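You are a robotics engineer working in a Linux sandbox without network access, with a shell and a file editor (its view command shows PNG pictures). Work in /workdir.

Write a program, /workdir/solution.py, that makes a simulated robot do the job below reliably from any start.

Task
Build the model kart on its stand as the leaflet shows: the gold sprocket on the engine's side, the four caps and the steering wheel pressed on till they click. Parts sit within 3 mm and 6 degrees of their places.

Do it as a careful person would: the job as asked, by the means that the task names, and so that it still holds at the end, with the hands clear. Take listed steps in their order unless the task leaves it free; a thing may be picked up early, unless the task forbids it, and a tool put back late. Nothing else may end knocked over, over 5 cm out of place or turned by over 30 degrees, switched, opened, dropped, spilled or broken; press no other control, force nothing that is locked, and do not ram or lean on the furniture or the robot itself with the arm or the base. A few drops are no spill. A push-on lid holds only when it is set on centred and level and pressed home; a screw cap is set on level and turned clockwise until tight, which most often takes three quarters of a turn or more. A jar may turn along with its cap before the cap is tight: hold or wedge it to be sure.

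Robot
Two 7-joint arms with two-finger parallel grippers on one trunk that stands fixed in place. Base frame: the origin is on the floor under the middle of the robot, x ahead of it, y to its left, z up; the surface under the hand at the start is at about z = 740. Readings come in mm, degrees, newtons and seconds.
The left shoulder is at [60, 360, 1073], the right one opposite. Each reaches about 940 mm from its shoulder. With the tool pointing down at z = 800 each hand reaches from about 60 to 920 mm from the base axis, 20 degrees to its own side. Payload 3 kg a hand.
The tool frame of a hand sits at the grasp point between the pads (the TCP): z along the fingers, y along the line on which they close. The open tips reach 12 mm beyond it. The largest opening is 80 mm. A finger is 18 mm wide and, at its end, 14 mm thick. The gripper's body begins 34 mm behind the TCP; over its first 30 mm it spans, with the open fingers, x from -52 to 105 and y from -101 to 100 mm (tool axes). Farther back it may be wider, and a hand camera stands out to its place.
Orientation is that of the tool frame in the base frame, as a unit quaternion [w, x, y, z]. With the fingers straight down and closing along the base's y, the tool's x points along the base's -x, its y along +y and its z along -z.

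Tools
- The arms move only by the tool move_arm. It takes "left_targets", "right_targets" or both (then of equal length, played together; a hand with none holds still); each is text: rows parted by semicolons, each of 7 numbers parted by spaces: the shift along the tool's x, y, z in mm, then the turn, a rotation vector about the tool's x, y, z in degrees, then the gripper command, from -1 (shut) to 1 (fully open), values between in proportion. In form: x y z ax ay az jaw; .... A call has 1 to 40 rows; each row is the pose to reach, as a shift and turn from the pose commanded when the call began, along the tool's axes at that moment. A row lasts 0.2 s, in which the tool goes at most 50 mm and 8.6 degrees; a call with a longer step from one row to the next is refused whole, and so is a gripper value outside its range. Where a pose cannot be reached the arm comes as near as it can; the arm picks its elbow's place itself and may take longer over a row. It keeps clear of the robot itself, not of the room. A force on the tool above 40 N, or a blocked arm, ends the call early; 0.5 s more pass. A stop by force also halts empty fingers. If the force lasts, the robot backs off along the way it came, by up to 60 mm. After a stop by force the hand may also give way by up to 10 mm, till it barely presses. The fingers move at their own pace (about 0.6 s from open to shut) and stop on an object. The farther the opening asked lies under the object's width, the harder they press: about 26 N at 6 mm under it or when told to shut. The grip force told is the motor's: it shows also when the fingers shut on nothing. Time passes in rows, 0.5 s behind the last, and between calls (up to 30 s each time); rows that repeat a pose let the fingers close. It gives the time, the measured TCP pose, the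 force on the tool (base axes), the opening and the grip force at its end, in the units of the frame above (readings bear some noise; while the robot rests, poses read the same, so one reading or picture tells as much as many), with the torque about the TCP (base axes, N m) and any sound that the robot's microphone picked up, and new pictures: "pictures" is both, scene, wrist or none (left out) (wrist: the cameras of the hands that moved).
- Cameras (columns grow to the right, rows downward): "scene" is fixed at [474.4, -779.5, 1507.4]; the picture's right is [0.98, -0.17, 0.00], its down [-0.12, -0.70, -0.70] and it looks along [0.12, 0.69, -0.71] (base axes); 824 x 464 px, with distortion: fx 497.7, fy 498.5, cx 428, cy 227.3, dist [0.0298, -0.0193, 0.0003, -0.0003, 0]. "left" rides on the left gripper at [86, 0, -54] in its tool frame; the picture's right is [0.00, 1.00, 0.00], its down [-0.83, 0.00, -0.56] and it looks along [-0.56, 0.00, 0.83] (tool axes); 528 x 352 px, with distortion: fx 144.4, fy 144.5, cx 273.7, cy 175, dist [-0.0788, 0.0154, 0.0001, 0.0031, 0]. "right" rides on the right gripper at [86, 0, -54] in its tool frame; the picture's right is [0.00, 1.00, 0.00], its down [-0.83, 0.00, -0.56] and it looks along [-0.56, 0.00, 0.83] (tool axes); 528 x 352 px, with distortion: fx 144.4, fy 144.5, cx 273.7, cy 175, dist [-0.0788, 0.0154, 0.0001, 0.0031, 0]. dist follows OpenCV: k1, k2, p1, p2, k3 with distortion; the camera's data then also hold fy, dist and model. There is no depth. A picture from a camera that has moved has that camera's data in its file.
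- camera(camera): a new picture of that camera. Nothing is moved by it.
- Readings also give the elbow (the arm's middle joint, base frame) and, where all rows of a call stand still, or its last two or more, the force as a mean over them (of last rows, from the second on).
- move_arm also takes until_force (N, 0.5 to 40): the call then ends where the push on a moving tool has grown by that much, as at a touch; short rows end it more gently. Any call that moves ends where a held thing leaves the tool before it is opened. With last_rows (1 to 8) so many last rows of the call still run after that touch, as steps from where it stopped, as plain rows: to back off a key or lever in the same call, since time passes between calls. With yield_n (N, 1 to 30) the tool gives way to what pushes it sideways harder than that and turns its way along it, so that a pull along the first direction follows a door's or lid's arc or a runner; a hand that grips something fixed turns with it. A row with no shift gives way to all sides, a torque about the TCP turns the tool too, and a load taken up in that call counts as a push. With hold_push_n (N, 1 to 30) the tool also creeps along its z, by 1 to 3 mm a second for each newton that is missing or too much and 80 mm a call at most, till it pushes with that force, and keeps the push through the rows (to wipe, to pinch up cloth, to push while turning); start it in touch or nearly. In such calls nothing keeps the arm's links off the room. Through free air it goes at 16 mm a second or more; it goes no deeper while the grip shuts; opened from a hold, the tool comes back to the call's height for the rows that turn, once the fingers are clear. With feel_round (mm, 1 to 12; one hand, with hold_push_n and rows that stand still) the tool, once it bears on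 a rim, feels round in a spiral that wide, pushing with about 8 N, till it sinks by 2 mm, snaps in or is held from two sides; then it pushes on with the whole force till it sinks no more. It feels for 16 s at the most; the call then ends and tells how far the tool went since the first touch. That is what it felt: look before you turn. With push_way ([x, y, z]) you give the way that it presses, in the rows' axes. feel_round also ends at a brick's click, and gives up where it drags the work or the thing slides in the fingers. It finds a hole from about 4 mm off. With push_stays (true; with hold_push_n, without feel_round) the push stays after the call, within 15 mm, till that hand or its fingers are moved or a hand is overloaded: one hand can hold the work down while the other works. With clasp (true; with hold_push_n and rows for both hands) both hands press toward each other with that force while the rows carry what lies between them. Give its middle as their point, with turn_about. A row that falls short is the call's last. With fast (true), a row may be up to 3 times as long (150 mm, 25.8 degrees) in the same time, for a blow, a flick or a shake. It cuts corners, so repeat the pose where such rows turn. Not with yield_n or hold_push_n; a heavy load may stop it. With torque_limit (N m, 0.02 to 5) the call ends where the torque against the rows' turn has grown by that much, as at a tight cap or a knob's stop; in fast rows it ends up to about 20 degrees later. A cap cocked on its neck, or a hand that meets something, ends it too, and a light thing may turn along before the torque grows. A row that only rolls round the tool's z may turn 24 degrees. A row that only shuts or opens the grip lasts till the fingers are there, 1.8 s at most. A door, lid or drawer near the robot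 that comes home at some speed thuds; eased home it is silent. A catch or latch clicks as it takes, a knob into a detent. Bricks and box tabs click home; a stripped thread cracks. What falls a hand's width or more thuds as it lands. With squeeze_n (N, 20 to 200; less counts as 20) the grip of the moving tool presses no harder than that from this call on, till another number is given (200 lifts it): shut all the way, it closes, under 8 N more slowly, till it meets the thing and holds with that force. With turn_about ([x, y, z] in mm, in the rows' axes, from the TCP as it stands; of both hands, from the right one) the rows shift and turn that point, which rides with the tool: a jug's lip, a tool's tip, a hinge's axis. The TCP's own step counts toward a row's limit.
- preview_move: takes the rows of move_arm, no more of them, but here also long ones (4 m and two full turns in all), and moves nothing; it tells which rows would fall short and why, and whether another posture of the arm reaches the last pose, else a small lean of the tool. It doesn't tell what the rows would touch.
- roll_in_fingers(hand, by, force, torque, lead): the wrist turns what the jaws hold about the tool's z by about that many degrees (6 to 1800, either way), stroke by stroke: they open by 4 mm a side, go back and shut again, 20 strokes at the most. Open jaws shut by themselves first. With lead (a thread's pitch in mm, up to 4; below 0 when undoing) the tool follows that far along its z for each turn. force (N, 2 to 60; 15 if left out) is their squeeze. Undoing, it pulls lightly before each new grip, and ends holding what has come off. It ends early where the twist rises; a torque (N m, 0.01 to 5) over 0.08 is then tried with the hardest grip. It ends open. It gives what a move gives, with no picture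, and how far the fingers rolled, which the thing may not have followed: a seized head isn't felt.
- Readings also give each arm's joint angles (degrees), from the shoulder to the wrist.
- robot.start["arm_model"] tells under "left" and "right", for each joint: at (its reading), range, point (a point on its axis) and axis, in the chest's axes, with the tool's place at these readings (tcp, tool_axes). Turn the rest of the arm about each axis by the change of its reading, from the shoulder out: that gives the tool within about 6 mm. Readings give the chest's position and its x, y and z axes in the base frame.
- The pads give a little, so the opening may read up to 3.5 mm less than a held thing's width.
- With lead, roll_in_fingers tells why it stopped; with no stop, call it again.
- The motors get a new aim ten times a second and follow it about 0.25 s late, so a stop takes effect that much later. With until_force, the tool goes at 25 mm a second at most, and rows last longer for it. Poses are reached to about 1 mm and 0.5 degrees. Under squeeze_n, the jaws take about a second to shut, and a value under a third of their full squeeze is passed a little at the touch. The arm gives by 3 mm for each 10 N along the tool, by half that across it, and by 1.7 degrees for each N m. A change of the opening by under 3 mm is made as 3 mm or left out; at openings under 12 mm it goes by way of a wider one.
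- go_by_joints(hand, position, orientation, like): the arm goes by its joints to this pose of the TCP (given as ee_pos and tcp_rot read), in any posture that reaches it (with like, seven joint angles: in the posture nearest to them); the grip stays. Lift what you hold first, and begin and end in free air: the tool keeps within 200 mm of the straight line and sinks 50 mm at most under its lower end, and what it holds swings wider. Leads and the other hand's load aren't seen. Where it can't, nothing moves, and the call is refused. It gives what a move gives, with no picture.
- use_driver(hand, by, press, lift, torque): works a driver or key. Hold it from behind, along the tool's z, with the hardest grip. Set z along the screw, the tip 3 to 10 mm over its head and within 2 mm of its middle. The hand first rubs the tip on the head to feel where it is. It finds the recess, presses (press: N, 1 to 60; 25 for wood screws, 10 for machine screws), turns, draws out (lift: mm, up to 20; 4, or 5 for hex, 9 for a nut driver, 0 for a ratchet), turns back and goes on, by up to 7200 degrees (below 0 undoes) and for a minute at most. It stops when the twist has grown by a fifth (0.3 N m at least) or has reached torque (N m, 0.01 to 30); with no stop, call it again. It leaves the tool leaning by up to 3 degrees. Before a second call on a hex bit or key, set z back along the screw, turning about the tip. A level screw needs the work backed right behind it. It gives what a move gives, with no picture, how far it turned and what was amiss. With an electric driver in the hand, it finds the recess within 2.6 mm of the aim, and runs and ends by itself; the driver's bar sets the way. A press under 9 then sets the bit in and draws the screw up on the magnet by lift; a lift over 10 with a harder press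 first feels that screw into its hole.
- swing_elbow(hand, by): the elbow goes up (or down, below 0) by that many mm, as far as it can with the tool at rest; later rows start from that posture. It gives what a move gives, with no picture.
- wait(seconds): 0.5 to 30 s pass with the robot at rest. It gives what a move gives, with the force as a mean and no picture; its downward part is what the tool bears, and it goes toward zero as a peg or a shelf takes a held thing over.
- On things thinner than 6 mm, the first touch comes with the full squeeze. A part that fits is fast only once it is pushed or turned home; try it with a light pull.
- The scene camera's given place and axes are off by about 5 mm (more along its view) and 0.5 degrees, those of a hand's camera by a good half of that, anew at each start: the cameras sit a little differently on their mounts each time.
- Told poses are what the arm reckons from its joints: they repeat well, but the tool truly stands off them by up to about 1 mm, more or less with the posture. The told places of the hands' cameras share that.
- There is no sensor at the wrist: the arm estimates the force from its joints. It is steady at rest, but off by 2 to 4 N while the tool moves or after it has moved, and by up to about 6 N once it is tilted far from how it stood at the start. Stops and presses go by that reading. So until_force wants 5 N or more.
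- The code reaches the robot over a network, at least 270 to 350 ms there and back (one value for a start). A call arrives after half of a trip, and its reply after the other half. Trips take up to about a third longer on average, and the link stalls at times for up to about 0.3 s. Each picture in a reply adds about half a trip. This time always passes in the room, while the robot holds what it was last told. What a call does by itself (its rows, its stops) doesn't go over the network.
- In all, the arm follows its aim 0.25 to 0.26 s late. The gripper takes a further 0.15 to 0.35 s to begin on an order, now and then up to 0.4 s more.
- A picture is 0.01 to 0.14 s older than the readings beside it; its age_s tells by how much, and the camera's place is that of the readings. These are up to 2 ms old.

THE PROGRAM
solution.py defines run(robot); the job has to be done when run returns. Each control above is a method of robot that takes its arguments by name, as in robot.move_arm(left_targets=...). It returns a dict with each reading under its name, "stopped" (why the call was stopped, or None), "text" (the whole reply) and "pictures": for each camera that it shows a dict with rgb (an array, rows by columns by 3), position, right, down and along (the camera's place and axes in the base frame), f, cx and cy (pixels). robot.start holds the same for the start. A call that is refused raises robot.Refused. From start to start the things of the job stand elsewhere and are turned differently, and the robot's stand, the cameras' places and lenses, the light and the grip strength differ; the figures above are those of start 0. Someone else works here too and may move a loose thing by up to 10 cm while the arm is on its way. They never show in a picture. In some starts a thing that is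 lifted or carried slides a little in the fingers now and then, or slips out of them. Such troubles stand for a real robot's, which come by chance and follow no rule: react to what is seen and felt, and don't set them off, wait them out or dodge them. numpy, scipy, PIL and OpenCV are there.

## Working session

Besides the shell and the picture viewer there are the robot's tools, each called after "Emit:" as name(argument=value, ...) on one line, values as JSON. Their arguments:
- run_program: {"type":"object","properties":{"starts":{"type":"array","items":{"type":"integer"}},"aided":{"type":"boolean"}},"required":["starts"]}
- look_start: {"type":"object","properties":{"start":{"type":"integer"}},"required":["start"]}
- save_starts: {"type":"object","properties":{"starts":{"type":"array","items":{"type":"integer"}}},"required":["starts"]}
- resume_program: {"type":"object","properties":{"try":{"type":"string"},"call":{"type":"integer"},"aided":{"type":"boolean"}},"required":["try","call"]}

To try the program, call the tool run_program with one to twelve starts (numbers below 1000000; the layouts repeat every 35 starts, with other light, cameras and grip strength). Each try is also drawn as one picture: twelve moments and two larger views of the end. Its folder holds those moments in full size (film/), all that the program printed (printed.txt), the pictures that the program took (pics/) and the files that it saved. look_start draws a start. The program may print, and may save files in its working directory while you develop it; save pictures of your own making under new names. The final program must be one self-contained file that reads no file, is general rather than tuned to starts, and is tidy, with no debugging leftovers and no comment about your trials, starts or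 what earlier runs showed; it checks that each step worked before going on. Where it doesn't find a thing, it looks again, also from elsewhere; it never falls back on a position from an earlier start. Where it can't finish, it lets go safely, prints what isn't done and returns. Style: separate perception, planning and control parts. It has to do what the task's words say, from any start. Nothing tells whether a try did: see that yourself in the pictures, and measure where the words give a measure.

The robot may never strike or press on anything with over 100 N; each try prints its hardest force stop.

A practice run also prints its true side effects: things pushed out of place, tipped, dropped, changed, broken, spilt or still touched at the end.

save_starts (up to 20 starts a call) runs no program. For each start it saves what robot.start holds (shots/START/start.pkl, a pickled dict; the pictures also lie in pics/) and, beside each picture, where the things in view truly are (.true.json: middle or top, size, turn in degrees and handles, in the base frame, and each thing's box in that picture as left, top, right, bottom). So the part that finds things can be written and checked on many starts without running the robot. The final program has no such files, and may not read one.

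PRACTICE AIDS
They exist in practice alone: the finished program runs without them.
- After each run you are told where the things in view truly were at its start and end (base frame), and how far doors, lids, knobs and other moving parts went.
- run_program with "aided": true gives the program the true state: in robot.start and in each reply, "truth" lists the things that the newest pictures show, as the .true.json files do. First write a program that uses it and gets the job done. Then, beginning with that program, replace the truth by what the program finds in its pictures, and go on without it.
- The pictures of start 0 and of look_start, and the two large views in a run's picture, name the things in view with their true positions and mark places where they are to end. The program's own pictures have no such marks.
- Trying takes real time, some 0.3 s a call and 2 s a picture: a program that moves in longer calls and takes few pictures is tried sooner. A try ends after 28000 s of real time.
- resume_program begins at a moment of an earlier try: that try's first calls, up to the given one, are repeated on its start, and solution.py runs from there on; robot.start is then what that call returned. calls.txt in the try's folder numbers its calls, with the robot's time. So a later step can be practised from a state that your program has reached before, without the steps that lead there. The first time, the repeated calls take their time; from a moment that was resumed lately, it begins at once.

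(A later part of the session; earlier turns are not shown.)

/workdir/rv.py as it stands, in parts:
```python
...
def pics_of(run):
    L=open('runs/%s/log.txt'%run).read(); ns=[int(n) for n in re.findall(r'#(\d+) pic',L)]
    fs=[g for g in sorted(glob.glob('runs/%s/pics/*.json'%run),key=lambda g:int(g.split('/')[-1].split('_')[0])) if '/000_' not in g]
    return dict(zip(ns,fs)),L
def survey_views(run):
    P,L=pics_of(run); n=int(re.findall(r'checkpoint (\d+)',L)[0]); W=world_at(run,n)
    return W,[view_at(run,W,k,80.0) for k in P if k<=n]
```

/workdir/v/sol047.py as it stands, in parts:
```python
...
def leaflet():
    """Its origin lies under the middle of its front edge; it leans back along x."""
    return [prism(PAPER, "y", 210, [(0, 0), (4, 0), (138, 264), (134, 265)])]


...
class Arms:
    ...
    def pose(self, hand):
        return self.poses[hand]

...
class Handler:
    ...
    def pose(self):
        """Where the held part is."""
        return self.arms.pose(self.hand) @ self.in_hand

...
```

```bash
cd /workdir; L=runs/048_start274/log.txt; sed -n 978,1075p $L | grep -v "settle\|pic " | cut -c1-230
```

```text
===== nose cone
make way? number panel 0.8
   #567 t1084 move r 11r  -> [574.3, -404.5, 880.1] F[0.6, 0.3, -0.1] w79.7  
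   #568 t1088 move r 12r {'until_force': 14.0} -> [572.4, -404.0, 825.8] F[0.3, 2.4, 2.0] w79.7  
   #570 t1090 move r 4r  -> [469.5, -463.6, 827.2] F[2.3, 0.8, 0.1] w79.7  
examine nose cone (1.39, array([0.3, 1.8]), 'at 538.0 -464.7 755.5 yaw -140 tilt 11 TRUE  cone [-0.   0.7  1.5] yaw -139.0 tilt 11')
   #572 t1097 move r 26r  -> [503.4, -523.5, 825.0] F[1.1, 1.8, -0.7] w79.7  
   #574 t1100 move r 4r  -> [606.9, -465.4, 825.9] F[0.7, -0.2, 0.3] w79.7  
examine nose cone (1.34, array([0. , 0.2]), 'at 538.1 -464.7 755.6 yaw -140 tilt 11 TRUE  cone [-0.1  0.7  1.4] yaw -139.0 tilt 11')
plan nose cone ('right', True, False, 2.9, 32.30231704239122, 46.30231704239122, 43.30231704239122, '[521.3 -449.3 777.0 | 157.4 -75.2 34.5]', '[5.7 -25.7 29.6 | -110.4 -110.4 -29.6]')
   #576 t1108 move r 25r  -> [520.8, -449.4, 831.3] F[2.7, -0.3, 0.0] w46.7  
   #577 t1110 move r 7r {'until_force': 14.0} -> [521.2, -448.9, 801.6] F[1.8, 0.5, 1.3] w46.7  
confirm [-0.3 0.4 0.5 | -0.2 0.1 0.0] 0.64 [0.0 0.1 -0.1 | 0.0 -0.4 0.0] 0.64 at 538.2 -464.7 755.5 yaw -140 tilt 11 TRUE  cone [-0.2  0.7  1.5] yaw -139.0 tilt 11
   #579 t1114 move r 8r {'until_force': 7.0} -> [521.0, -448.3, 777.1] F[1.0, 0.6, 1.6] w46.7  
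reach True [-0.5 -0.2 -0.2 | -0.1 -0.1 -0.2]
   #580 t1116 move r 1r  -> [520.9, -448.4, 776.8] F[1.0, 0.7, 1.7] w31.7  
grip 31.7 32.30231704239122
   #581 t1118 move r 6r {'until_force': 14.0} -> [520.9, -448.6, 793.4] F[1.1, 1.2, -1.9] w31.7  
   #582 t1119 move r 2r  -> [520.9, -449.0, 817.0] F[0.4, 0.9, -1.4] w31.7  
in hand [-0.1 0.0 -0.1 | 0.1 0.1 -0.0] 1.33 at 539.0 -465.4 795.9 yaw -139 tilt 12 TRUE  cone [-1.   0.4  1.1] yaw -140.0 tilt 12
elbow right [-15.  19.  -5. 140. -99.   3. -50.] [ 14.  26. -12. 129. 132. -10. 101.] [266.8, -326.8, 1323.0]
   #584 t1121 swin r 1r {'hand': 'right', 'by': 300} -> [520.9, -448.9, 817.0] F[0.4, 0.9, -1.4] w31.7  {'right hand out of reach, approached as far as the arm can': 'row 1'}
      now [ 14.  26. -12. 129. 132. -10. 101.] [266.8, -326.8, 1323.0]
   #585 t1124 move r 40r  -> [530.4, -394.8, 898.2] F[0.3, 0.6, 0.1] w31.7  {'right hand out of reach, approached as far as the arm can': 'row 10 (row 10: joint 5, 7 at its end (1 is at the shoulder); short by 5.0 mm and 4.0 degre
go failed right (266.10769260827976, 104.17569457751073) [ -7.8  17.4   8.8 120.9 163.5 -25.2 118.6]
   #586 t1126 move r 8r  -> [529.2, -395.4, 959.5] F[1.7, 1.5, 0.1] w31.7  {'right hand out of reach, approached as far as the arm can': 'row 7 (row 7: joint 5, 6 at its end (1 is at the shoulder); short by 25.0 mm and 0.0 degrees
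   #587 t1128 move r 3r {'until_force': 14.0} -> [529.4, -395.1, 962.5] F[2.8, 0.5, -1.0] w31.7  
elbow right [  -5.   -9.   -0.  153.   -9.   17. -112.] [-21.  12.  23. 119. 164. -33.  78.] [200.0, -381.1, 1366.9]
   #588 t1131 swin r 1r {'hand': 'right', 'by': 300} -> [529.4, -395.1, 962.5] F[2.6, 0.3, -1.0] w31.7  {'right hand out of reach, approached as far as the arm can': 'row 1'}
      now [-21.  12.  23. 119. 164. -33.  78.] [200.0, -381.1, 1366.9]
   #589 t1132 move r 40r  -> [527.5, -392.9, 960.3] F[2.4, -0.9, 1.9] w31.7  {'right hand out of reach, approached as far as the arm can': 'row 1 (row 1: joint 5, 6 at its end (1 is at the shoulder); short by 3.0 mm and 4.0 degree
go failed right (289.4039365240602, 25.05964273141743) [-20.7  11.5  22.1 119.7 164.4 -32.6  80.9]
   #590 t1133 move r 3r  -> [527.1, -392.8, 964.0] F[2.7, -0.1, 0.1] w31.7  {'right hand out of reach, approached as far as the arm can': 'row 1 (row 1: joint 5, 6 at its end (1 is at the shoulder); short by 21.0 mm and 1.0 degree
elbow right [  -4.   -9.   -0.  154.   -8.   17. -109.] [-23.  11.  24. 120. 165. -33.  80.] [196.9, -381.1, 1369.2]
   #591 t1135 swin r 1r {'hand': 'right', 'by': 300} -> [527.2, -392.9, 964.2] F[2.5, -0.1, 0.2] w31.7  {'right hand out of reach, approached as far as the arm can': 'row 1'}
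      now [-22.  11.  24. 120. 165. -33.  80.] [196.9, -381.1, 1369.2]
   #592 t1140 move r 22r  -> [460.3, -207.4, 838.9] F[0.0, -0.1, 0.8] w31.7  
   #593 t1143 move r 9r {'until_force': 14.0} -> [459.8, -207.2, 803.3] F[0.9, 0.5, 1.2] w31.7  
   #594 t1145 move r 7r {'until_force': 7.0} -> [460.5, -207.2, 782.3] F[0.9, 2.1, -0.2] w31.7  
   #595 t1147 move r 6r {'until_force': 7.0} -> [460.0, -207.1, 778.4] F[-1.0, -0.1, -0.6] w31.7  
   #596 t1149 move r 1r  -> [460.1, -207.2, 778.4] F[-0.8, 0.0, -0.1] w42.6  
   #597 t1150 move r 4r  -> [460.0, -207.1, 803.6] F[2.1, 0.9, -2.4] w42.6  
elbow right [ 16.  15.   1. 146.  76.  29.  37.] [-48.  58.  67. 124. 134. -29. -46.] [306.9, -519.1, 1214.9]
   #598 t1152 swin r 1r {'hand': 'right', 'by': 300} -> [460.0, -206.7, 803.5] F[0.5, 0.3, -0.2] w42.6  {'right hand out of reach, approached as far as the arm can': 'row 1'}
      now [-41.  49.  55. 121. 160. -25. -71.] [309.1, -486.0, 1241.9]
   #599 t1154 move r 19r  -> [479.6, -199.6, 828.6] F[0.8, 1.6, -0.5] w79.7  {'right hand out of reach, approached as far as the arm can': 'row 3 (row 3: joint 5, 6 at its end (1 is at the shoulder); short by 4.0 mm and 2.0 degree
go failed right (202.22720378111617, 109.26214366220644) [-36.   48.1  53.4 114.2 163.3 -32.9 -83.2]
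   #600 t1155 move r 6r  -> [479.1, -200.6, 838.0] F[0.6, 1.8, -1.1] w79.7  {'right hand out of reach, approached as far as the arm can': 'row 1 (row 1: joint 5, 6 at its end (1 is at the shoulder); short by 16.0 mm and 1.0 degree
elbow right [ 16.  11.   1. 145.  61.  32.  39.] [-37.  47.  55. 115. 164. -33. -83.] [310.1, -466.8, 1254.0]
   #601 t1156 swin r 1r {'hand': 'right', 'by': 300} -> [479.3, -200.4, 838.0] F[0.8, 1.9, -1.3] w79.7  {'right hand out of reach, approached as far as the arm can': 'row 1'}
      now [-38.  47.  55. 115. 164. -33. -83.] [310.1, -466.8, 1254.0]
   #602 t1157 move r 16r  -> [480.2, -197.1, 839.9] F[1.1, 0.5, -1.1] w79.7  {'right hand out of reach, approached as far as the arm can': 'row 1 (row 1: joint 5, 6 at its end (1 is at the shoulder); short by 12.0 mm and 6.0 degre
go failed right (226.08578980735686, 108.14680485957275) [-36.7  46.5  54.9 115.  163.1 -32.9 -83.1]
   #603 t1158 move r 6r  -> [478.5, -197.3, 848.1] F[0.2, 1.7, -1.3] w79.7  {'right hand out of reach, approached as far as the arm can': 'row 1 (row 1: joint 5, 6 at its end (1 is at the shoulder); short by 16.0 mm and 1.0 degree
elbow right [ 17.  10.   1. 146.  60.  31.  39.] [-38.  46.  56. 116. 164. -33. -83.] [304.9, -463.9, 1261.9]
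   #604 t1160 swin r 1r {'hand': 'right', 'by': 300} -> [478.6, -197.1, 848.1] F[0.2, 1.2, -1.0] w79.7  {'right hand out of reach, approached as far as the arm can': 'row 1'}
      now [-38.  46.  56. 116. 164. -33. -83.] [304.9, -463.9, 1261.9]
   #605 t1161 move r 24r  -> [478.2, -191.1, 850.7] F[0.5, -0.1, -0.5] w79.7  {'right hand out of reach, approached as far as the arm can': 'row 1 (row 1: joint 5, 6 at its end (1 is at the shoulder); short by 7.0 mm and 4.0 degre
go failed right (284.6111366014838, 162.182661530383) [-37.4  45.4  57.1 116.  162.  -32.9 -84.5]
   #606 t1162 move r 5r  -> [478.1, -191.1, 853.7] F[1.2, 1.6, -0.6] w79.7  {'right hand out of reach, approached as far as the arm can': 'row 1 (row 1: joint 5, 6 at its end (1 is at the shoulder); short by 22.0 mm and 0.0 degree
elbow right [ 18.   9.   1. 146.  59.  31.  38.] [-38.  45.  57. 116. 162. -33. -84.] [305.1, -461.0, 1265.0]
   #607 t1163 swin r 1r {'hand': 'right', 'by': 300} -> [478.2, -191.1, 853.6] F[1.0, 1.9, -0.8] w79.7  {'right hand out of reach, approached as far as the arm can': 'row 1'}
      now [-38.  45.  57. 116. 162. -33. -84.] [305.1, -461.0, 1265.0]
   #608 t1164 move r 25r  -> [476.4, -192.4, 865.9] F[1.0, 1.4, -0.6] w79.7  {'right hand out of reach, approached as far as the arm can': 'row 1 (row 1: joint 5, 6 at its end (1 is at the shoulder); short by 19.0 mm and 1.0 degre
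go failed right (342.80513126660776, 162.5063911940387) [-39.6  43.1  59.3 117.6 162.8 -32.6 -84.3]
   #609 t1165 move r 5r  -> [476.8, -192.5, 868.9] F[0.6, 2.1, -1.3] w79.7  {'right hand out of reach, approached as far as the arm can': 'row 1 (row 1: joint 5, 6 at its end (1 is at the shoulder); short by 22.0 mm and 0.0 degree
make way? number panel 0.8
elbow right [ 18.   6.   1. 147.  58.  31.  39.] [-40.  43.  60. 118. 163. -33. -84.] [293.8, -462.9, 1275.8]
   #610 t1168 swin r 1r {'hand': 'right', 'by': 300} -> [476.8, -192.3, 868.8] F[0.5, 2.0, -1.4] w79.7  {'right hand out of reach, approached as far as the arm can': 'row 1'}
      now [-40.  43.  60. 118. 163. -33. -84.] [293.8, -462.9, 1275.8]
   #611 t1169 move r 19r  -> [476.7, -192.4, 868.7] F[0.4, 0.6, 0.7] w79.7  {'right hand out of reach, approached as far as the arm can': 'row 1 (row 1: joint 5, 6 at its end (1 is at the shoulder); short by 4.0 mm and 6.0 degrees
go failed right (82.17536575829907, 131.38046020459473) [-40.   42.9  60.1 117.8 162.  -32.7 -85.3]
   #612 t1170 move r 5r  -> [476.0, -192.6, 877.8] F[0.1, 0.2, -0.7] w79.7  {'right hand out of reach, approached as far as the arm can': 'row 1 (row 1: joint 5, 6 at its end (1 is at the shoulder); short by 16.0 mm and 1.0 degree
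elbow right [ 18.   4.   1. 148.  57.  30.  38.] [-41.  42.  61. 118. 163. -33. -85.] [287.9, -463.1, 1283.0]
   #613 t1172 swin r 1r {'hand': 'right', 'by': 300} -> [476.1, -192.4, 877.9] F[0.3, 0.2, -1.0] w79.7  {'right hand out of reach, approached as far as the arm can': 'row 1'}
      now [-41.  42.  61. 118. 163. -33. -85.] [288.0, -461.9, 1282.9]
   #614 t1173 move r 19r  -> [472.3, -190.4, 878.6] F[1.3, -0.3, -0.1] w79.7  {'right hand out of reach, approached as far as the arm can': 'row 1 (row 1: joint 5, 6 at its end (1 is at the shoulder); short by 3.0 mm and 4.0 degre
go failed right (115.119093616231, 128.39816835119805) [-40.6  40.6  61.  119.  163.6 -32.6 -88.6]
   #615 t1174 move r 5r  -> [472.5, -190.5, 879.9] F[1.9, 0.4, 0.0] w79.7  {'right hand out of reach, approached as far as the arm can': 'row 1 (row 1: joint 5, 6 at its end (1 is at the shoulder); short by 24.0 mm and 0.0 degrees
examine nose cone None
elbow right [ 19.   3.   1. 149.  56.  30.  36.] [-41.  41.  61. 119. 164. -33. -89.] [285.8, -459.2, 1285.9]
   #616 t1175 swin r 1r {'hand': 'right', 'by': 300} -> [472.4, -190.4, 879.8] F[2.0, 0.2, -0.1] w79.7  {'right hand out of reach, approached as far as the arm can': 'row 1'}
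      now [-41.  41.  61. 119. 164. -33. -89.] [285.8, -459.2, 1285.9]
   #617 t1176 move r 19r  -> [472.0, -190.3, 880.7] F[1.4, 1.3, -0.5] w79.7  {'right hand out of reach, approached as far as the arm can': 'row 1 (row 1: joint 5, 6 at its end (1 is at the shoulder); short by 4.0 mm and 5.0 degree
go failed right (87.46192938936174, 125.92961839951008) [-41.2  40.7  61.9 119.2 162.6 -32.7 -90. ]
   #618 t1177 move r 5r  -> [471.2, -191.2, 889.6] F[1.0, 1.6, -0.7] w79.7  {'right hand out of reach, approached as far as the arm can': 'row 1 (row 1: joint 5, 6 at its end (1 is at the shoulder); short by 16.0 mm and 1.0 degree
```

```bash
cd /workdir; cat src/80_arms.py src/60_reach.py
```

```text
# ======================================================================================
# Control: the arms
# ======================================================================================

TOUCH, MOST_ROWS = 7.0, 40
SOUNDS = {"snap": 1, "click": 1, "pop": -1}


class Slip(Exception):
    """What a hand held has left its fingers or moved in them."""


class Arms:
    """Moves the hands and keeps the newest readings; clicks counts the push fits heard to go home and not to come off."""

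    def __init__(self, robot):
        self.robot = robot
        self.biases, self.camera_biases = dict.fromkeys(HANDS, np.zeros(3)), dict.fromkeys(HANDS, np.zeros(3))
        self._read(robot.start)
        self.pairs = {hand: [(self.pose(hand), camera_pose(robot.start["pictures"][hand]))] for hand in HANDS}
        self.mounts = {hand: mount_of(self.pairs[hand])[0] for hand in HANDS}
        self.kinematics = {hand: Kinematics(robot.start, hand) for hand in HANDS}
        self.asked = dict.fromkeys(HANDS, FULL_OPENING)
        self.held_widths = {}
        self.clicks = 0

    def _read(self, reply):
        self.reply = reply
        self.poses = {hand: shift(*self.biases[hand] + self.camera_biases[hand]) @ self._told_pose(hand) for hand in HANDS}

    def _told_pose(self, hand):
        w, x, y, z = self.reply[hand + "_tcp_rot"]
        return frame(self.reply[hand + "_ee_pos"], Rotation.from_quat([x, y, z, w]).as_matrix())

    def _moved(self, hand, reply):
        self._read(reply)
        self.clicks += sum(change * reply.get("heard", "").count(sound) for sound, change in SOUNDS.items())
        if hand in self.held_widths and abs(self.opening(hand) - self.held_widths[hand]) > 3:
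            self.held_widths[hand] = self.opening(hand)
            raise Slip
        return not reply["stopped"]

    def align(self):
        """Brings the hands' readings into line with the told places of their cameras."""
        for hand in HANDS:
            self.mounts[hand], self.biases[hand] = mount_of(self.pairs[hand])
        self._read(self.reply)

    def follow_cameras(self, cameras):
        """Corrects the hands' readings by the biases that were found for their cameras."""
        self.camera_biases = {hand: camera.bias for hand, camera in cameras.items()}
        self._read(self.reply)

    def pose(self, hand):
        return self.poses[hand]

    def opening(self, hand):
        return self.reply[hand + "_grip_width"]

    def joints(self, hand):
        return np.array(self.reply[hand + "_joint angles"])

    def is_at(self, hand, goal, slack=3.0):
        distance, angle = gap_between(self.pose(hand), goal)
        return distance < slack and angle < 0.7 * slack

    def _rows(self, hand, steps, **options):
        jaw = 2 * self.asked[hand] / FULL_OPENING - 1
        rows = np.c_[steps[:, :3, 3], rotvec(steps), np.full(len(steps), jaw)]
        text = "; ".join(" ".join(f"{value:.3f}" for value in row) for row in rows)
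        return self._moved(hand, self.robot.move_arm(**{hand + "_targets": text}, **options))

    def glide(self, hand, *goals, step=42.0, swing=7.5, rest=0, **options):
        """Goes in straight lines through the goals and rests for some rows, unless something stops it."""
        while goals:
            poses = in_steps([self.pose(hand), *goals], step, swing) + [goals[-1]] * rest
            poses, goals = poses[:MOST_ROWS], poses[MOST_ROWS:]
            if not self._rows(hand, inverse(self.pose(hand)) @ poses, **options) or not self.is_at(hand, poses[-1], 5):
                return

    def creep(self, hand, goal, step=4.0, force=TOUCH):
        """Goes slowly and stops at a touch; tells whether it got to the goal."""
        self.glide(hand, goal, step=step, swing=3, rest=1, until_force=force)
        return self.is_at(hand, goal, 2)

    def set_opening(self, hand, opening):
        self.held_widths.pop(hand, None)
        self.asked[hand] = opening
        self._rows(hand, np.eye(4)[None])

    def grip(self, hand, width):
        """Shuts the fingers; tells whether they hold something of that width."""
        self.set_opening(hand, 0)
        if -3 < self.opening(hand) - width < 2.5:
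            self.held_widths[hand] = self.opening(hand)
        return hand in self.held_widths

    def push_down(self, hand, force, rows, **options):
        down = (self.pose(hand)[:3, :3].T @ -UP).tolist()
        self._rows(hand, np.array([np.eye(4)] * rows), hold_push_n=force, push_way=down, **options)

    def go_by_joints(self, hand, goal):
        x, y, z, w = Rotation.from_matrix(goal[:3, :3]).as_quat()
        like = self.kinematics[hand].solve([goal])[0][0]
        try:
            self._moved(hand, self.robot.go_by_joints(hand=hand, position=goal[:3, 3].tolist(),
                                                      orientation=[w, x, y, z], like=like.tolist()))
        except self.robot.Refused:
            return False
        return self.is_at(hand, goal, 5)

    def is_mirrored(self, hand):
        """Whether the shoulder has turned round, which leaves its first joint little room."""
        return abs(self.joints(hand)[2]) > 100

    def raise_elbow(self, hand):
        """Takes the elbow back up if it has wandered to one side."""
        usual = self.kinematics[hand].solve([self.pose(hand)])[0][0]
        if abs(usual[4] - self.joints(hand)[4]) > 45:
            note("elbow", hand, usual.round(), self.joints(hand).round(), self.reply[hand + "_elbow"])  #dev
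            with contextlib.suppress(self.robot.Refused):
                self._moved(hand, self.robot.swing_elbow(hand=hand, by=300))
            note("      now", self.joints(hand).round(), self.reply[hand + "_elbow"])  #dev

    def shoot(self, hand):
        """A picture from a hand's camera, and the opening of its fingers."""
        picture = self.robot.camera(camera=hand)["pictures"][hand]
        self.pairs[hand].append((self._told_pose(hand), camera_pose(picture)))
        note("      settle", tell(inverse(self.poses[hand]) @ shift(*self.camera_biases[hand]) @ camera_pose(picture) @ inverse(self.mounts[hand])), picture["age_s"])  #dev
        self.poses[hand] = shift(*self.camera_biases[hand]) @ camera_pose(picture) @ inverse(self.mounts[hand])
        return picture, self.opening(hand)


class Pilot:
    """Takes the hands through free air; the one that isn't working is parked."""

    def __init__(self, arms, world):
        self.arms, self.world = arms, world
        self.out = set(HANDS)

    def planner(self, part=None, **options):
        return Planner(self.world, self.arms.kinematics, part, **options)

    def park(self, hand):
        """Takes an empty hand out of the way."""
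        self._travel(hand, parking(hand), hand_probes(self.arms.opening(hand)))
        self.out.discard(hand)

    def go(self, hand, goal, load=np.zeros((0, 3)), alone=True):
        """Brings the hand, with the points of its load, to the goal; tells whether it got there."""
        for other in self.out - {hand} if alone else ():
            self.park(other)
        self.out.add(hand)
        probes = np.vstack([hand_probes(self.arms.opening(hand)), finger_probes(np.array(self.arms.asked[hand])), load])
        return self._travel(hand, goal, probes)

    def _travel(self, hand, goal, probes):
        if self.arms.is_mirrored(hand):
            self._unwind(hand, goal)
        self.arms.raise_elbow(hand)
        return self._follow(hand, goal, probes) or (self._unwind(hand, goal) and self._follow(hand, goal, probes))

    def _follow(self, hand, goal, probes):
        """Travels higher than a loose part stands, as one may have been moved unseen, and feels its way down."""
        arms, ground = self.arms, self.world.ground
        room = ground and self.planner().room.flooded(ground.mat + TALLEST_PART - HEADROOM)
        way = route(arms.kinematics[hand], room, arms.pose(hand), arms.joints(hand), goal, probes)
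        steep = (way[-1] - goal)[2, 3] > 10
        arms.glide(hand, *way, way[-1] if steep else goal, rest=1)
        if steep and arms.is_at(hand, way[-1], 20):
            arms.creep(hand, goal, step=5, force=2 * TOUCH)
        return arms.is_at(hand, goal, 5)

    def _unwind(self, hand, goal):
        """Goes up into free air, and there by its joints into a posture that suits the goal."""
        note("go failed", hand, gap_between(self.arms.pose(hand), goal), self.arms.joints(hand))  #dev
        arms, kinematics = self.arms, self.arms.kinematics[hand]
        eased = shift(z=50) @ kinematics.eased(arms.pose(hand), arms.joints(hand))
        arms.glide(hand, eased, in_free_air(kinematics, eased))
        return arms.pose(hand)[2, 3] > FREE_HEIGHT - 60 and arms.go_by_joints(hand, in_free_air(kinematics, goal))


# ======================================================================================
# Planning: what an arm can reach
# ======================================================================================

HANDS = ("left", "right")
SIDE = {"left": 1, "right": -1}
DOWN = turn(y=180)
STRAIGHT_ELBOW = 30


class Kinematics:
    """The joints of one arm."""

    def __init__(self, start, hand):
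        model = start["arm_model"][hand]
        chest = frame(start["chest position"], np.transpose(start["chest axes"]))
        self.at = np.array(model["at"])
        self.low, self.high = np.transpose(model["range"])
        self.points = carry(chest, model["point"])
        self.axes = unit(model["axis"]) @ chest[:3, :3].T
        self.tool = chest @ frame(model["tcp"], Rotation.from_matrix(np.transpose(model["tool_axes"])).as_matrix())
        self.shoulder = self.points[0]
        self.wrist = carry(inverse(self.tool), self.points[5])
        self.span = np.linalg.norm(self.wrists(np.where(np.arange(7) == 3, STRAIGHT_ELBOW, self.at)[None]) - self.shoulder)

    def may_reach(self, goals):
        """Which tool poses aren't plainly too far away."""
        sights = goals[:, :3, 3] + self.wrist[2] * goals[:, :3, 2] - self.shoulder
        along = dot(sights, goals[:, :3, 2])
        aside = np.linalg.norm(np.cross(sights, goals[:, :3, 2]), axis=1) - np.linalg.norm(self.wrist[:2])
        return np.hypot(along, aside) < self.span

    def forward(self, joints):
        """Tool poses for rows of joint angles, and their change with each joint (per degree)."""
        poses = np.tile(np.eye(4), (len(joints), 1, 1))
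        axes, points = [], []
        for k in range(7):
            axes.append(poses[:, :3, :3] @ self.axes[k])
            points.append(poses[:, :3, :3] @ self.points[k] + poses[:, :3, 3])
            poses = poses @ turns_about(np.outer(joints[:, k] - self.at[k], self.axes[k]), self.points[k])
        poses = poses @ self.tool
        axes, levers = np.stack(axes, axis=2), poses[:, :3, 3, None] - np.stack(points, axis=2)
        return poses, np.concatenate([np.radians(np.cross(axes, levers, axis=1)), axes], axis=1)

    def solve(self, goals):
        """Joint angles with the elbow up for tool poses, and how awkward each is (infinite: out of reach)."""
        goals = np.asarray(goals)
        wrists = goals[:, :3, 3] - 200 * goals[:, :3, 2] - self.shoulder
        joints = np.tile([0.0, 20, 0, 110, 0, 50, -45], (len(goals), 1))
        joints[:, 0] = np.degrees(np.arctan2(wrists[:, 1], wrists[:, 0])) * self.axes[0, 2]
        poses, slopes = self.forward(joints)
        spin = np.transpose(poses[:, :3, :3], (0, 2, 1)) @ goals[:, :3, :3]
        twist = np.arctan2(spin[:, 1, 0] - spin[:, 0, 1], spin[:, 0, 0] + spin[:, 1, 1])
        joints[:, 6] += np.degrees(twist) * np.sign(dot(slopes[:, 3:, 6], poses[:, :3, 2]))
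        scale, stiff = np.array([1, 1, 1, 5, 5, 5.0]), np.array([1, 1, 0.15, 1, 1, 1, 1])
        for _ in range(24):
            joints = np.clip(joints, self.low + 5, self.high - 5)
            poses, slopes = self.forward(joints)
            askew = np.degrees(np.cross(poses[:, :3, :3], goals[:, :3, :3], axis=1).sum(2) / 2)
            miss = np.c_[goals[:, :3, 3] - poses[:, :3, 3], askew]
            slopes = slopes * scale[:, None] * stiff
            across = np.transpose(slopes, (0, 2, 1))
            step = (across @ np.linalg.solve(slopes @ across + 0.3 * np.eye(6), (miss * scale)[..., None]))[..., 0]
            joints = joints + step * stiff / np.maximum(1, np.abs(step).max(1, keepdims=True) / 20)
        slack = np.minimum(joints - self.low, self.high - joints)
        slack[:, 3] = np.minimum(slack[:, 3], 1.2 * (joints[:, 3] - STRAIGHT_ELBOW))
        awkward = (np.maximum(0, 1 - slack / 35) ** 2).sum(1) + (joints[:, 2] / 60) ** 2
        reached = (np.abs(poses - goals)[:, :3] @ [150, 150, 150, 1]).max(1) < 2
        reached &= slack.min(1) > 3
        return joints, np.where(reached, awkward, np.inf)

    def eased(self, tool, joints):
        """The tool pose, rolled so that the last joint is well off its ends."""
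        roll = np.clip(joints[6], self.low[6] + 40, self.high[6] - 40) - joints[6]
        return tool @ turn(z=roll * np.sign(self.axes[6] @ self.tool[:3, 2]))

    def wrists(self, joints):
        """Where the middle of the wrist is for rows of joint angles."""
        poses = np.tile(np.eye(4), (len(joints), 1, 1))
        for k in range(4):
            poses = poses @ turns_about(np.outer(joints[:, k] - self.at[k], self.axes[k]), self.points[k])
        return carry(poses, self.points[5])
```

```bash
cd /workdir; grep -c "go failed" runs/04[4-8]_*/log.txt runs/03[5-9]_*/log.txt runs/04[0-2]_*/log.txt | grep -v ":0" | tr '\n' ' '; echo; grep -h "go failed" runs/04[4-8]_*/log.txt | grep -v " -32\.\| -33\." | cut -c1-150 | head -20; grep -n "FREE_HEIGHT" src/*.py; sed -n '/^def in_free_air/,/^def [a-z]*(/p' src/62_terrain.py src/68_sights.py src/66_planner.py | head -60; grep -c "missing \['" runs/04[0-8]_*/log.txt runs/03[5-9]_*/log.txt | grep -v ":0"
```

```text
runs/044_start232/log.txt:2 runs/044_start233/log.txt:4 runs/044_start234/log.txt:1 runs/044_start237/log.txt:1 runs/045_start239/log.txt:1 runs/045_start243/log.txt:1 runs/046_start249/log.txt:2 runs/047_start261/log.txt:1 runs/047_start263/log.txt:2 runs/048_start273/log.txt:1 runs/048_start274/log.txt:33 runs/035_start173/log.txt:1 runs/035_start198/log.txt:1 runs/036_start179/log.txt:2 runs/037_start184/log.txt:1 runs/037_start186/log.txt:1 runs/038_start188/log.txt:1 runs/039_start193/log.txt:5 runs/039_start195/log.txt:1 runs/039_start199/log.txt:1 runs/039_start201/log.txt:2 runs/039_start202/log.txt:6 runs/040_start208/log.txt:1 runs/042_start214/log.txt:1 
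go failed left (404.4981664913549, 66.38580854161538) [ 148.7  -57.2 -112.7   97.7    7.    82.9  -38.4]
go failed left (138.03876038388327, 30.194502534164446) [ 112.1  -56.7 -120.9  119.2  -31.2   54.2 -109.5]
go failed left (218.78361607084796, 96.83368324562261) [ -96.2   91.4   97.9  151.2  -86.7   84.3 -208.5]
go failed left (119.48712143583741, 45.3004813280071) [-97.2 -60.1 125.5  97.   83.   94.8  28.9]
go failed right (118.57892198978608, 0.14913198762017457) [ 116.2  -58.2 -111.7  113.3  -65.4   60.3 -113.7]
go failed left (49.357478030057344, 74.20317618808777) [ 86.   49.1 -63.1 136.6  86.5  22.  118.8]
go failed right (119.11064381441217, 0.2275625708827324) [ 156.   -76.4 -134.2   45.9  -50.2   56.6   10.2]
go failed left (5.006028447642534, 0.5613772058993358) [ -5.9 -26.8 -14.4 148.7  -7.2  57.2 -14.7]
go failed right (5.213076384417944, 0.6170884657200011) [-11.5 -25.8  -8.4 147.5  -4.4  57.7 -17.1]
go failed left (438.8088548517644, 90.45847746794182) [ 119.2   32.  -142.3  147.    21.9   61.1  -38.1]
go failed right (266.10769260827976, 104.17569457751073) [ -7.8  17.4   8.8 120.9 163.5 -25.2 118.6]
src/68_sights.py:5:SURVEY_HEIGHT, FREE_HEIGHT = 940.0, 1020.0
src/68_sights.py:15:    return shift(*unit(outward) * min(0, 600 - np.linalg.norm(outward))) @ shift(z=FREE_HEIGHT - tool[2, 3]) @ tool
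src/80_arms.py:180:        return arms.pose(hand)[2, 3] > FREE_HEIGHT - 60 and arms.go_by_joints(hand, in_free_air(kinematics, goal))
def in_free_air(kinematics, tool):
    """The tool pose, brought high over the table and somewhat nearer to the shoulder."""
    outward = (tool[:3, 3] - kinematics.shoulder) * [1, 1, 0]
    return shift(*unit(outward) * min(0, 600 - np.linalg.norm(outward))) @ shift(z=FREE_HEIGHT - tool[2, 3]) @ tool


def leaning_out(kinematics, point, yaw, lean):
    """The hand pointing down, turned by the yaw and leaning with its tips away from the shoulder."""
    outward = unit((point - kinematics.shoulder) * [1, 1, 0])
    return turn(*lean * np.cross(outward, UP)) @ turn(z=yaw) @ DOWN


def survey_tools(kinematics, hand, middle):
    """Tool poses for pictures of one hand's half of the table, from the near side and from the far side."""
    columns = [y for y in middle[1] + np.linspace(-450, 450, 8) if y * SIDE[hand] > 0]
    tools = []
    for row, (ahead, facing) in enumerate(((-175, 0), (-35, 0), (95, 0), (150, 180))):
        for y in sorted(columns, key=abs, reverse=row % 2 == 0):
            spot = np.array([middle[0] + ahead, y, SURVEY_HEIGHT])
            outward = unit((spot - kinematics.shoulder) * [1, 1, 0])
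            ways = np.array(list(itertools.product((0, 45, -45, 90, -90), (0, 15, 30), (-80, -40, 0, 40, 80, 120, 160))))
            tried = np.array([leaning_out(kinematics, spot, facing + yaw, lean) for yaw, lean, _ in ways])
            tried[:, :3, 3] = spot - np.outer(ways[:, 2], outward) - tried[:, :3, :3] @ CAMERA_IN_TOOL[:3, 3]
            tried[:, 2, 3] = np.maximum(tried[:, 2, 3], SURVEY_HEIGHT - 50)
            costs = np.abs(ways) @ [1 / 90, 1 / 30, 1 / 60] + 2 * kinematics.solve(tried)[1]
            if np.isfinite(costs).any():
                tools.append(tried[np.argmin(costs)])
    return tools


def close_tools(planner, point, liked=None, unlike=None, away=70.0):
    """A hand and two poses from which it sees a point from either side.

    liked: a stop to stay near. unlike: a pose whose side of the point is to be avoided.
    """
    probes, best = hand_probes(FULL_OPENING)[::3], (np.inf, None, [])
    for hand in HANDS:
        ways = np.array(list(itertools.product(range(0, 360, 30), (0, 15, 30))))
        axes = np.array([shift(*point) @ leaning_out(planner.kinematics[hand], point, *way) for way in ways])
        costs = ways[:, 1] / 30 + (liked is not None and liked.hand != hand) * 2.0
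        if liked is not None:
            costs += np.linalg.norm(rotvec(axes @ inverse(liked.tool)), axis=1) / 90
        if unlike is not None:
            costs += 2.5 * axes[:, :3, 0] @ unlike[:3, 0]
        pairs = []
        for side in (-1, 1):
            tools = axes @ shift(-35, side * 0.85 * away, -away)
            lifts = np.array([max(0, planner.room.lift(carry(tool, probes))) for tool in tools])
            tools[:, 2, 3] += lifts
            costs = costs + lifts / 60 + planner.effort(hand, tools)
            pairs.append(tools)
        if costs.min() < best[0]:
            best = (costs.min(), hand, [tools[np.argmin(costs)] for tools in pairs])
    return best[1:]


# ======================================================================================
# Planning: carrying a part from where it lies to where it belongs
# ======================================================================================

runs/046_start256/log.txt:1
runs/048_start274/log.txt:1
runs/037_start191/log.txt:1
runs/039_start201/log.txt:1
```

```bash
cd /workdir; cat src/62_terrain.py src/68_sights.py; cat rv.py
```

```text
# ======================================================================================
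# Planning: keeping clear of things
# The hand comes down and leaves straight up, so a map of heights tells all that matters.
# ======================================================================================

def tops(shape, pose, cells):
    """The height of a body's upper side over (x, y) cells; minus infinity beside it."""
    centre = carry(pose, shape.centre)
    eye = centre + 20000 * UP
    rays = unit(np.c_[cells, np.full(len(cells), centre[2])] - eye)
    return eye[2] + shape.cast(carry(inverse(pose), eye), rays @ pose[:3, :3])[0] * rays[:, 2]


def thinned(points, spacing):
    return points[np.unique(np.floor(points / spacing).astype(int), axis=0, return_index=True)[1]]


def probes_of(shape, spacing):
    """Points that stand for a shape in checks of clearance."""
    return thinned(np.vstack([shape.corners, shape.edges[:, :3], shape.skin]), spacing)


ELBOW_ROOM = 50.0
FINGER_PROBES = probes_of(FINGER, 4.0)
WRIST_PROBES = np.vstack([spread_directions(40) * 62 - [0, 0, z] for z in (170, 220)])
PALM_PROBES = np.vstack([probes_of(PALM, 5.0)[probes_of(PALM, 5.0)[:, 2] > -50], probes_of(PALM, 12.0), WRIST_PROBES])


def finger_probes(openings, stride=1):
    """For each opening, points on both fingers in the tool's axes."""
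    one = (FINGER_PROBES[::stride] + np.multiply.outer(openings, [0, 0.5, 0])[..., None, :]).astype(np.float32)
    return np.concatenate([one, one * np.float32([-1, -1, 1])], axis=-2)


def neighbours(part, pose, others):
    """Those of the other parts that are near a part if it is at a pose, the nearest first."""
    skin = cKDTree(carry(pose, part.kind.shape.skin))
    spaces = {other: skin.query(carry(other.pose, other.kind.shape.skin))[0].min() for other in others if other is not part}
    return sorted((other for other in spaces if spaces[other] < ELBOW_ROOM), key=spaces.get)


def hand_probes(opening):
    return np.vstack([finger_probes(np.array(opening)), PALM_PROBES])


def tips_on(point, tool):
    """The tool pose, shifted so that the lowest edge of the shut fingers is at a point."""
    corners = np.vstack([carry(pose, shape.corners) for shape, pose in fingers(tool, 0)])
    return shift(*point - corners[corners[:, 2] < corners[:, 2].min() + 0.6].mean(0)) @ tool


class Terrain:
    """The heights of the ground and of bodies round a point, swollen by a row of margins."""

    def __init__(self, ground, bodies, middle, half, step=1.0, margins=(0, 1, 2, 3, 4, 6, 9)):
        self.corner, self.step, self.margins = np.array(middle[:2]) - half, step, np.array(margins)
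        axes = [np.arange(low, low + 2 * reach, step) for low, reach in zip(self.corner, half)]
        self.grid = np.stack(np.meshgrid(*axes, indexing="ij"), axis=-1)
        self._raise(ground.height(self.grid).astype(np.float32), bodies)

    def cells(self, points):
        size = self.layers.shape[1:]
        rows, columns = (np.clip((points[..., k] - self.corner[k]) / self.step + 0.5, 0, size[k] - 1).astype(np.int32)
                         for k in (0, 1))
        return rows * size[1] + columns

    def lift(self, points):
        """How far points have to rise to keep the widest margin."""
        return (self.layers[-1].ravel()[self.cells(points)] - points[..., 2]).max()

    def margin(self, poses, probes):
        """For each pose the widest margin that its probes keep; -1 where they touch something."""
        widest = np.full(len(poses), -1.0)
        for first in range(0, len(poses), 300):
            rows = np.arange(first, min(first + 300, len(poses)))
            points = carry(poses[rows], probes if probes.ndim == 2 else probes[rows])
            cells, levels = self.cells(points), points[..., 2]
            for margin, layer in zip(self.margins, self.layers):
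                clear = (layer.ravel()[cells] < levels).all(1)
                rows, cells, levels = rows[clear], cells[clear], levels[clear]
                widest[rows] = margin
        return widest

    def _raise(self, heights, bodies):
        for shape, pose in bodies:
            corners = (carry(pose, shape.corners)[:, :2] - self.corner) / self.step
            window = tuple(slice(max(0, int(low)), max(0, int(high) + 2)) for low, high in zip(corners.min(0), corners.max(0)))
            if heights[window].size:
                own = tops(shape.solid, pose, self.grid[window].reshape(-1, 2)).reshape(heights[window].shape)
                heights[window] = np.maximum(heights[window], own)
        discs = [cv2.getStructuringElement(cv2.MORPH_ELLIPSE, (2 * round(margin / self.step) + 1,) * 2) for margin in self.margins]
        self.plain = heights
        self.layers = np.array([cv2.dilate(heights, disc) + 0.6 + 0.3 * margin for disc, margin in zip(discs, self.margins)],
                               np.float32)

    def with_body(self, shape, pose):
        terrain = copy.copy(self)
        terrain._raise(self.plain.copy(), [(shape, pose)])
        return terrain

    def flooded(self, level):
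        """The terrain with a level below which nothing counts as clear."""
        terrain = copy.copy(self)
        terrain.layers = np.maximum(self.layers, level)
        return terrain

    def height(self, points):
        return self.plain.ravel()[self.cells(points)]

    def clearance(self, points):
        return np.maximum(points[..., 2] - self.height(points), -3)


# ======================================================================================
# Planning: where to look from
# ======================================================================================

SURVEY_HEIGHT, FREE_HEIGHT = 940.0, 1020.0


def parking(hand):
    return shift(430, 500 * SIDE[hand], 1050) @ DOWN


def in_free_air(kinematics, tool):
    """The tool pose, brought high over the table and somewhat nearer to the shoulder."""
    outward = (tool[:3, 3] - kinematics.shoulder) * [1, 1, 0]
    return shift(*unit(outward) * min(0, 600 - np.linalg.norm(outward))) @ shift(z=FREE_HEIGHT - tool[2, 3]) @ tool


def leaning_out(kinematics, point, yaw, lean):
    """The hand pointing down, turned by the yaw and leaning with its tips away from the shoulder."""
    outward = unit((point - kinematics.shoulder) * [1, 1, 0])
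    return turn(*lean * np.cross(outward, UP)) @ turn(z=yaw) @ DOWN


def survey_tools(kinematics, hand, middle):
    """Tool poses for pictures of one hand's half of the table, from the near side and from the far side."""
    columns = [y for y in middle[1] + np.linspace(-450, 450, 8) if y * SIDE[hand] > 0]
    tools = []
    for row, (ahead, facing) in enumerate(((-175, 0), (-35, 0), (95, 0), (150, 180))):
        for y in sorted(columns, key=abs, reverse=row % 2 == 0):
            spot = np.array([middle[0] + ahead, y, SURVEY_HEIGHT])
            outward = unit((spot - kinematics.shoulder) * [1, 1, 0])
            ways = np.array(list(itertools.product((0, 45, -45, 90, -90), (0, 15, 30), (-80, -40, 0, 40, 80, 120, 160))))
            tried = np.array([leaning_out(kinematics, spot, facing + yaw, lean) for yaw, lean, _ in ways])
            tried[:, :3, 3] = spot - np.outer(ways[:, 2], outward) - tried[:, :3, :3] @ CAMERA_IN_TOOL[:3, 3]
            tried[:, 2, 3] = np.maximum(tried[:, 2, 3], SURVEY_HEIGHT - 50)
            costs = np.abs(ways) @ [1 / 90, 1 / 30, 1 / 60] + 2 * kinematics.solve(tried)[1]
            if np.isfinite(costs).any():
                tools.append(tried[np.argmin(costs)])
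    return tools


def close_tools(planner, point, liked=None, unlike=None, away=70.0):
    """A hand and two poses from which it sees a point from either side.

    liked: a stop to stay near. unlike: a pose whose side of the point is to be avoided.
    """
    probes, best = hand_probes(FULL_OPENING)[::3], (np.inf, None, [])
    for hand in HANDS:
        ways = np.array(list(itertools.product(range(0, 360, 30), (0, 15, 30))))
        axes = np.array([shift(*point) @ leaning_out(planner.kinematics[hand], point, *way) for way in ways])
        costs = ways[:, 1] / 30 + (liked is not None and liked.hand != hand) * 2.0
        if liked is not None:
            costs += np.linalg.norm(rotvec(axes @ inverse(liked.tool)), axis=1) / 90
        if unlike is not None:
            costs += 2.5 * axes[:, :3, 0] @ unlike[:3, 0]
        pairs = []
        for side in (-1, 1):
            tools = axes @ shift(-35, side * 0.85 * away, -away)
            lifts = np.array([max(0, planner.room.lift(carry(tool, probes))) for tool in tools])
            tools[:, 2, 3] += lifts
            costs = costs + lifts / 60 + planner.effort(hand, tools)
            pairs.append(tools)
        if costs.min() < best[0]:
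            best = (costs.min(), hand, [tools[np.argmin(costs)] for tools in pairs])
    return best[1:]


from sv import *
import json,re
def world_at(run,n):
    ns=[int(re.findall(r'state(\d+)',f)[0]) for f in glob.glob('runs/%s/state*.pkl'%run)]
    d=pickle.load(open('runs/%s/state%d.pkl'%(run,max(k for k in ns if k<=n)),'rb')); W=World(); restore(W,d); W.d=d; return W
def view_at(run,W,n,opening=None):
    k=re.findall(r'#(\d+) pic',open('runs/%s/log.txt'%run).read()).index(str(n)); f=[g for g in sorted(glob.glob('runs/%s/pics/*.json'%run),key=lambda g:int(g.split('/')[-1].split('_')[0])) if '/000_' not in g][k]; c=json.load(open(f)); c['rgb']=cv2.imread(f[:-4]+'png')[...,::-1].copy(); h=f.split('_')[-1][:-5]
    if opening is None:
        L=open('runs/%s/log.txt'%run).read(); L=L[:L.index('#%d pic'%n)]; opening=float(re.findall(r'#\d+ t\d+ \w+ %s .* w([\d.]+) '%h[0],L)[-1])
    return View(W.cameras[h],c,opening)
def save(ims,name,cols=4):
    while len(ims)%cols: ims.append(np.zeros_like(ims[0]))
    cv2.imwrite('v/'+name,np.vstack([np.hstack(ims[i:i+cols]) for i in range(0,len(ims),cols)]))
def pics_of(run):
    L=open('runs/%s/log.txt'%run).read(); ns=[int(n) for n in re.findall(r'#(\d+) pic',L)]
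    fs=[g for g in sorted(glob.glob('runs/%s/pics/*.json'%run),key=lambda g:int(g.split('/')[-1].split('_')[0])) if '/000_' not in g]
    return dict(zip(ns,fs)),L
def survey_views(run):
    P,L=pics_of(run); n=int(re.findall(r'checkpoint (\d+)',L)[0]); W=world_at(run,n)
    return W,[view_at(run,W,k,80.0) for k in P if k<=n]
```

```bash
cd /workdir; export OMP_NUM_THREADS=1 OPENBLAS_NUM_THREADS=1; grep -h "missing \['" runs/046_start256/log.txt runs/037_start191/log.txt runs/039_start201/log.txt | cut -c1-200; cat > t9.py <<'E'
from rv import *
W,V=survey_views('048_start274')
p=np.array([807,57,764.])
V=sorted(V,key=lambda v:np.linalg.norm(v.pose[:3,3]-p))[:8]
ims=[]
P,L=pics_of('048_start274')
print([a for a in dir(V[0]) if not a.startswith('_')])
print(W.leaflet[:3,3])
E
python t9.py; sed -n '/^class Search/,/^class [A-Z]/p' src/45_search.py | head -120
```

```text
survey [595.1 83.8 766.5 | 0.1 0.1 -89.9] [('rear axle', 1.0, 14), ('silencer', 0.98, 0), ('axle cap', 1.37, 13)] missing ['engine']
survey [695.9 33.2 766.5 | 0.2 -0.0 -90.1] [('silencer', 0.91, 0)] missing ['engine']
survey [594.5 -17.0 766.6 | 0.0 0.1 -90.0] [('nose cone', 1.44, 15), ('radiator', 1.22, 94), ('axle cap', 1.69, 90)] missing ['seat']
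['blank', 'camera', 'eye', 'fingers', 'flat', 'flat_tones', 'given', 'image', 'opening', 'pose', 'project', 'remount', 'told', 'tool']
[852.93751731  83.59573875 739.44179453]
class Search:
    """Looks for one kind of part on the ground, within some distance of a point."""

    def __init__(self, gallery, ground, kind, ups=None):
        """ups: the directions of the part that may point up, if it isn't taken to lie on one of its sides."""
        self.gallery, self.ground, self.kind, self.looks = gallery, ground, kind, looks_of(kind)
        self.rests = self.looks.rests if ups is None else self.looks.laid(ups)
        self.random = np.random.default_rng(0)

    def best(self, cells, hints=()):
        """The best sighting over ground cells; hints are poses to be tried in any case."""
        poses = np.array([*self._seeds(cells), *hints])
        if len(poses) == 0:
            return None
        poses, scores = self._refined(poses)
        upright = (poses[:, None] @ self.kind.symmetries[:2])[..., 2, 2].max(1) > 0.9
        rivals = [*hints[:1], *distinct(self.kind, poses[upright], scores[upright], 2, 5, 20),
                  *distinct(self.kind, poses[~upright], scores[~upright], 3, 5, 20)]
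        found = max(map(self.settled, rivals), key=lambda sighting: sighting.score)
        if self.kind.holes:
            views = [self.gallery.views[number] for number in self.gallery.nearest(found.centre[None], 4)[0]]
            found.pose = max(found.pose, found.pose @ self.kind.lookalike, key=lambda pose: hollowness(self.kind, pose, views))
        return found

    def _seeds(self, cells):
        gallery, looks, shape = self.gallery, self.looks, self.kind.shape
        numbers = gallery.nearest(cells + 15 * UP, 3)
        yaws = turns_about(np.outer(np.linspace(0, 360, max(12, round(0.45 * shape.radius)), endpoint=False), UP))
        poses, scores, ups = np.zeros((0, 4, 4)), np.zeros(0), np.zeros((0, 3))
        for rest in self.rests:
            if len(ups) and (ups @ (rest @ self.kind.symmetries)[:, 2, :3].T).max() > 0.98:
                continue
            ups = np.vstack([ups, rest[2, :3]])
            anchor, paint = looks.anchor(*rest[2, :3])
            rest = shift(z=self.kind.raised * (rest[2, 2] == 1)) @ rest
            spot = carry(rest, anchor)
            votes = gallery.votes_at(cells + spot[2] * UP, numbers, paint)
            around = ndimage.uniform_filter(votes.clip(0).reshape(len(np.unique(cells[:, 1])), -1), 25)
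            rows = np.argsort(around.ravel() - votes)[:1500]
            rows = rows[votes[rows] > -0.2]
            placed = np.tile(yaws @ shift(-spot[0], -spot[1]) @ rest, (len(rows), 1, 1, 1)).astype(np.float32)
            placed[..., :3, 3] += cells[rows, None]
            placed, views = placed.reshape(-1, 4, 4), np.repeat(numbers[rows, :2], len(yaws), axis=0)
            poses, scores = np.concatenate([poses, placed]), np.r_[scores, gallery.likeness(looks, placed, views, 18)]
            rows = np.argsort(-scores)[:3000]
            poses, scores = poses[rows], scores[rows]
        scores = gallery.likeness(looks, poses, gallery.nearest(carry(poses, shape.centre), 5)) + 0.1 * (poses[:, 2, 2] > 0.9)
        return np.vstack([distinct(self.kind, poses, scores, *choice) for choice in ((15, 50, 180), (30, 8, 30))])

    def _oddness(self, poses):
        """How much poses speak against themselves by sinking into the ground, floating or leaning."""
        gaps = self.ground.clearance(carry(poses, self.looks.hull)).min(1)
        leans = np.degrees(np.arccos(np.clip(poses[:, 2, :3] @ self.looks.rests[:, 2, :3].T, -1, 1)))
        leans = np.minimum(leans, 30) / 30 + 1.5 * (np.arange(leans.shape[1]) > 0)
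        return 0.03 * np.maximum(-gaps - 1, 0) + 0.01 * np.clip(gaps - 1 - self.kind.raised, 0, 12) + 0.05 * leans.min(1)

    def _refined(self, poses):
        gallery, looks, shape = self.gallery, self.looks, self.kind.shape
        for size, count in ((1, 40), (0.8, 40), (0.7, 30), (0.5, 20), (0.4, 20), (0.3, 14), (0.2, 14), (0.15, 14)):
            centres = carry(poses, shape.centre)
            steps = self.random.normal(size=(len(poses), 20, 6)) * size * (self.random.random((len(poses), 20, 6)) < 0.5)
            steps[:, 0] = 0
            turns = np.einsum("nij,nkj->nki", poses[:, :3, :3], steps[..., 3:] * self._swings())
            tried = turns_about(turns.reshape(-1, 3), np.repeat(centres, 20, axis=0), 3.5 * steps[..., :3].reshape(-1, 3))
            tried = tried @ np.repeat(poses, 20, axis=0)
            scores = gallery.likeness(looks, tried, np.repeat(gallery.nearest(centres, 5), 20, axis=0))
            scores = (scores - self._oddness(tried)).reshape(-1, 20)
            order = np.argsort(-scores.max(1) - 0.1 * (poses[:, 2, 2] > 0.9))[:count]
            poses, scores = tried.reshape(-1, 20, 4, 4)[order, scores.argmax(1)[order]], scores.max(1)[order]
        return poses, scores

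    def _swings(self):
        """How far to try turning about each of the shape's axes: less where its ends would swing wide."""
        half = (self.kind.shape.high - self.kind.shape.low) / 2
        return np.minimum(16, 330 / np.sqrt((half ** 2).sum() - half ** 2))

    def settled(self, pose):
        """Fits the edges, with the part resting flat on the ground if that does about as well as leaning."""
        gallery, shape = self.gallery, self.kind.shape
        numbers = gallery.nearest(carry(pose, shape.centre)[None], 5)
        views = [gallery.views[number] for number in numbers[0]]
        others = nearby(gallery.known, carry(pose, shape.centre), shape.radius + 80)
        fits = [Fit(shape, Prior(pose, (3, 3, 3, 8, 8, 8)), views, others)]
        resting = self._resting(fits[0].pose)
        if resting is not None:
            fits.append(Fit(shape, Prior(resting, (3, 3, 0.4, 0.1, 0.1, 8)), views, others, (2, 1.5)))
        fit = fits[-1] if fits[-1].agreement > 0.9 * fits[0].agreement else fits[0]
        likeness = gallery.likeness(self.looks, fit.pose[None], numbers)[0]
        unseen = 1 - gallery.shown(carry(fit.pose, np.linspace(shape.low, shape.high, 11)[1:-1])).any(1).mean()
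        doubts = 0.8 * unseen + self._oddness(fit.pose[None])[0]
        return Sighting(self.kind, fit.pose, 0.7 * likeness + fit.agreement + 0.4 * shading(shape, fit.pose, views) - doubts)

    def _resting(self, pose):
        """The pose laid flat on its nearest side, if it lies nearly so and wholly on one level."""
        ups = self.looks.rests[:, 2, :3] @ pose[:3, :3].T
        up, centre = ups[np.argmax(ups[:, 2] + 0.01 * (np.arange(len(ups)) == 0))], carry(pose, self.kind.shape.centre)
        pose = shift(*centre) @ levelled(up) @ shift(*-centre) @ pose
        corners = carry(pose, self.kind.shape.corners)
        gap = (corners[:, 2] - self.ground.height(corners)).min()
        if up[2] < np.cos(np.radians(12)):
            return None
        return shift(z=-gap) @ pose if abs(gap) < 3 else pose


def nearby(bodies, point, distance):
    return [(shape, pose) for shape, pose in bodies
            if np.linalg.norm(carry(pose, shape.centre) - point) < distance + shape.radius]


def ground_cells(ground, middle, half, step=4.0):
    """Points on the ground within a rectangle."""
    axes = [np.arange(centre - reach, centre + reach, step) for centre, reach in zip(middle, half)]
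    cells = np.stack(np.meshgrid(*axes, 0.0), axis=-1).reshape(-1, 3)
    cells[:, 2] = ground.height(cells)
    return cells
```

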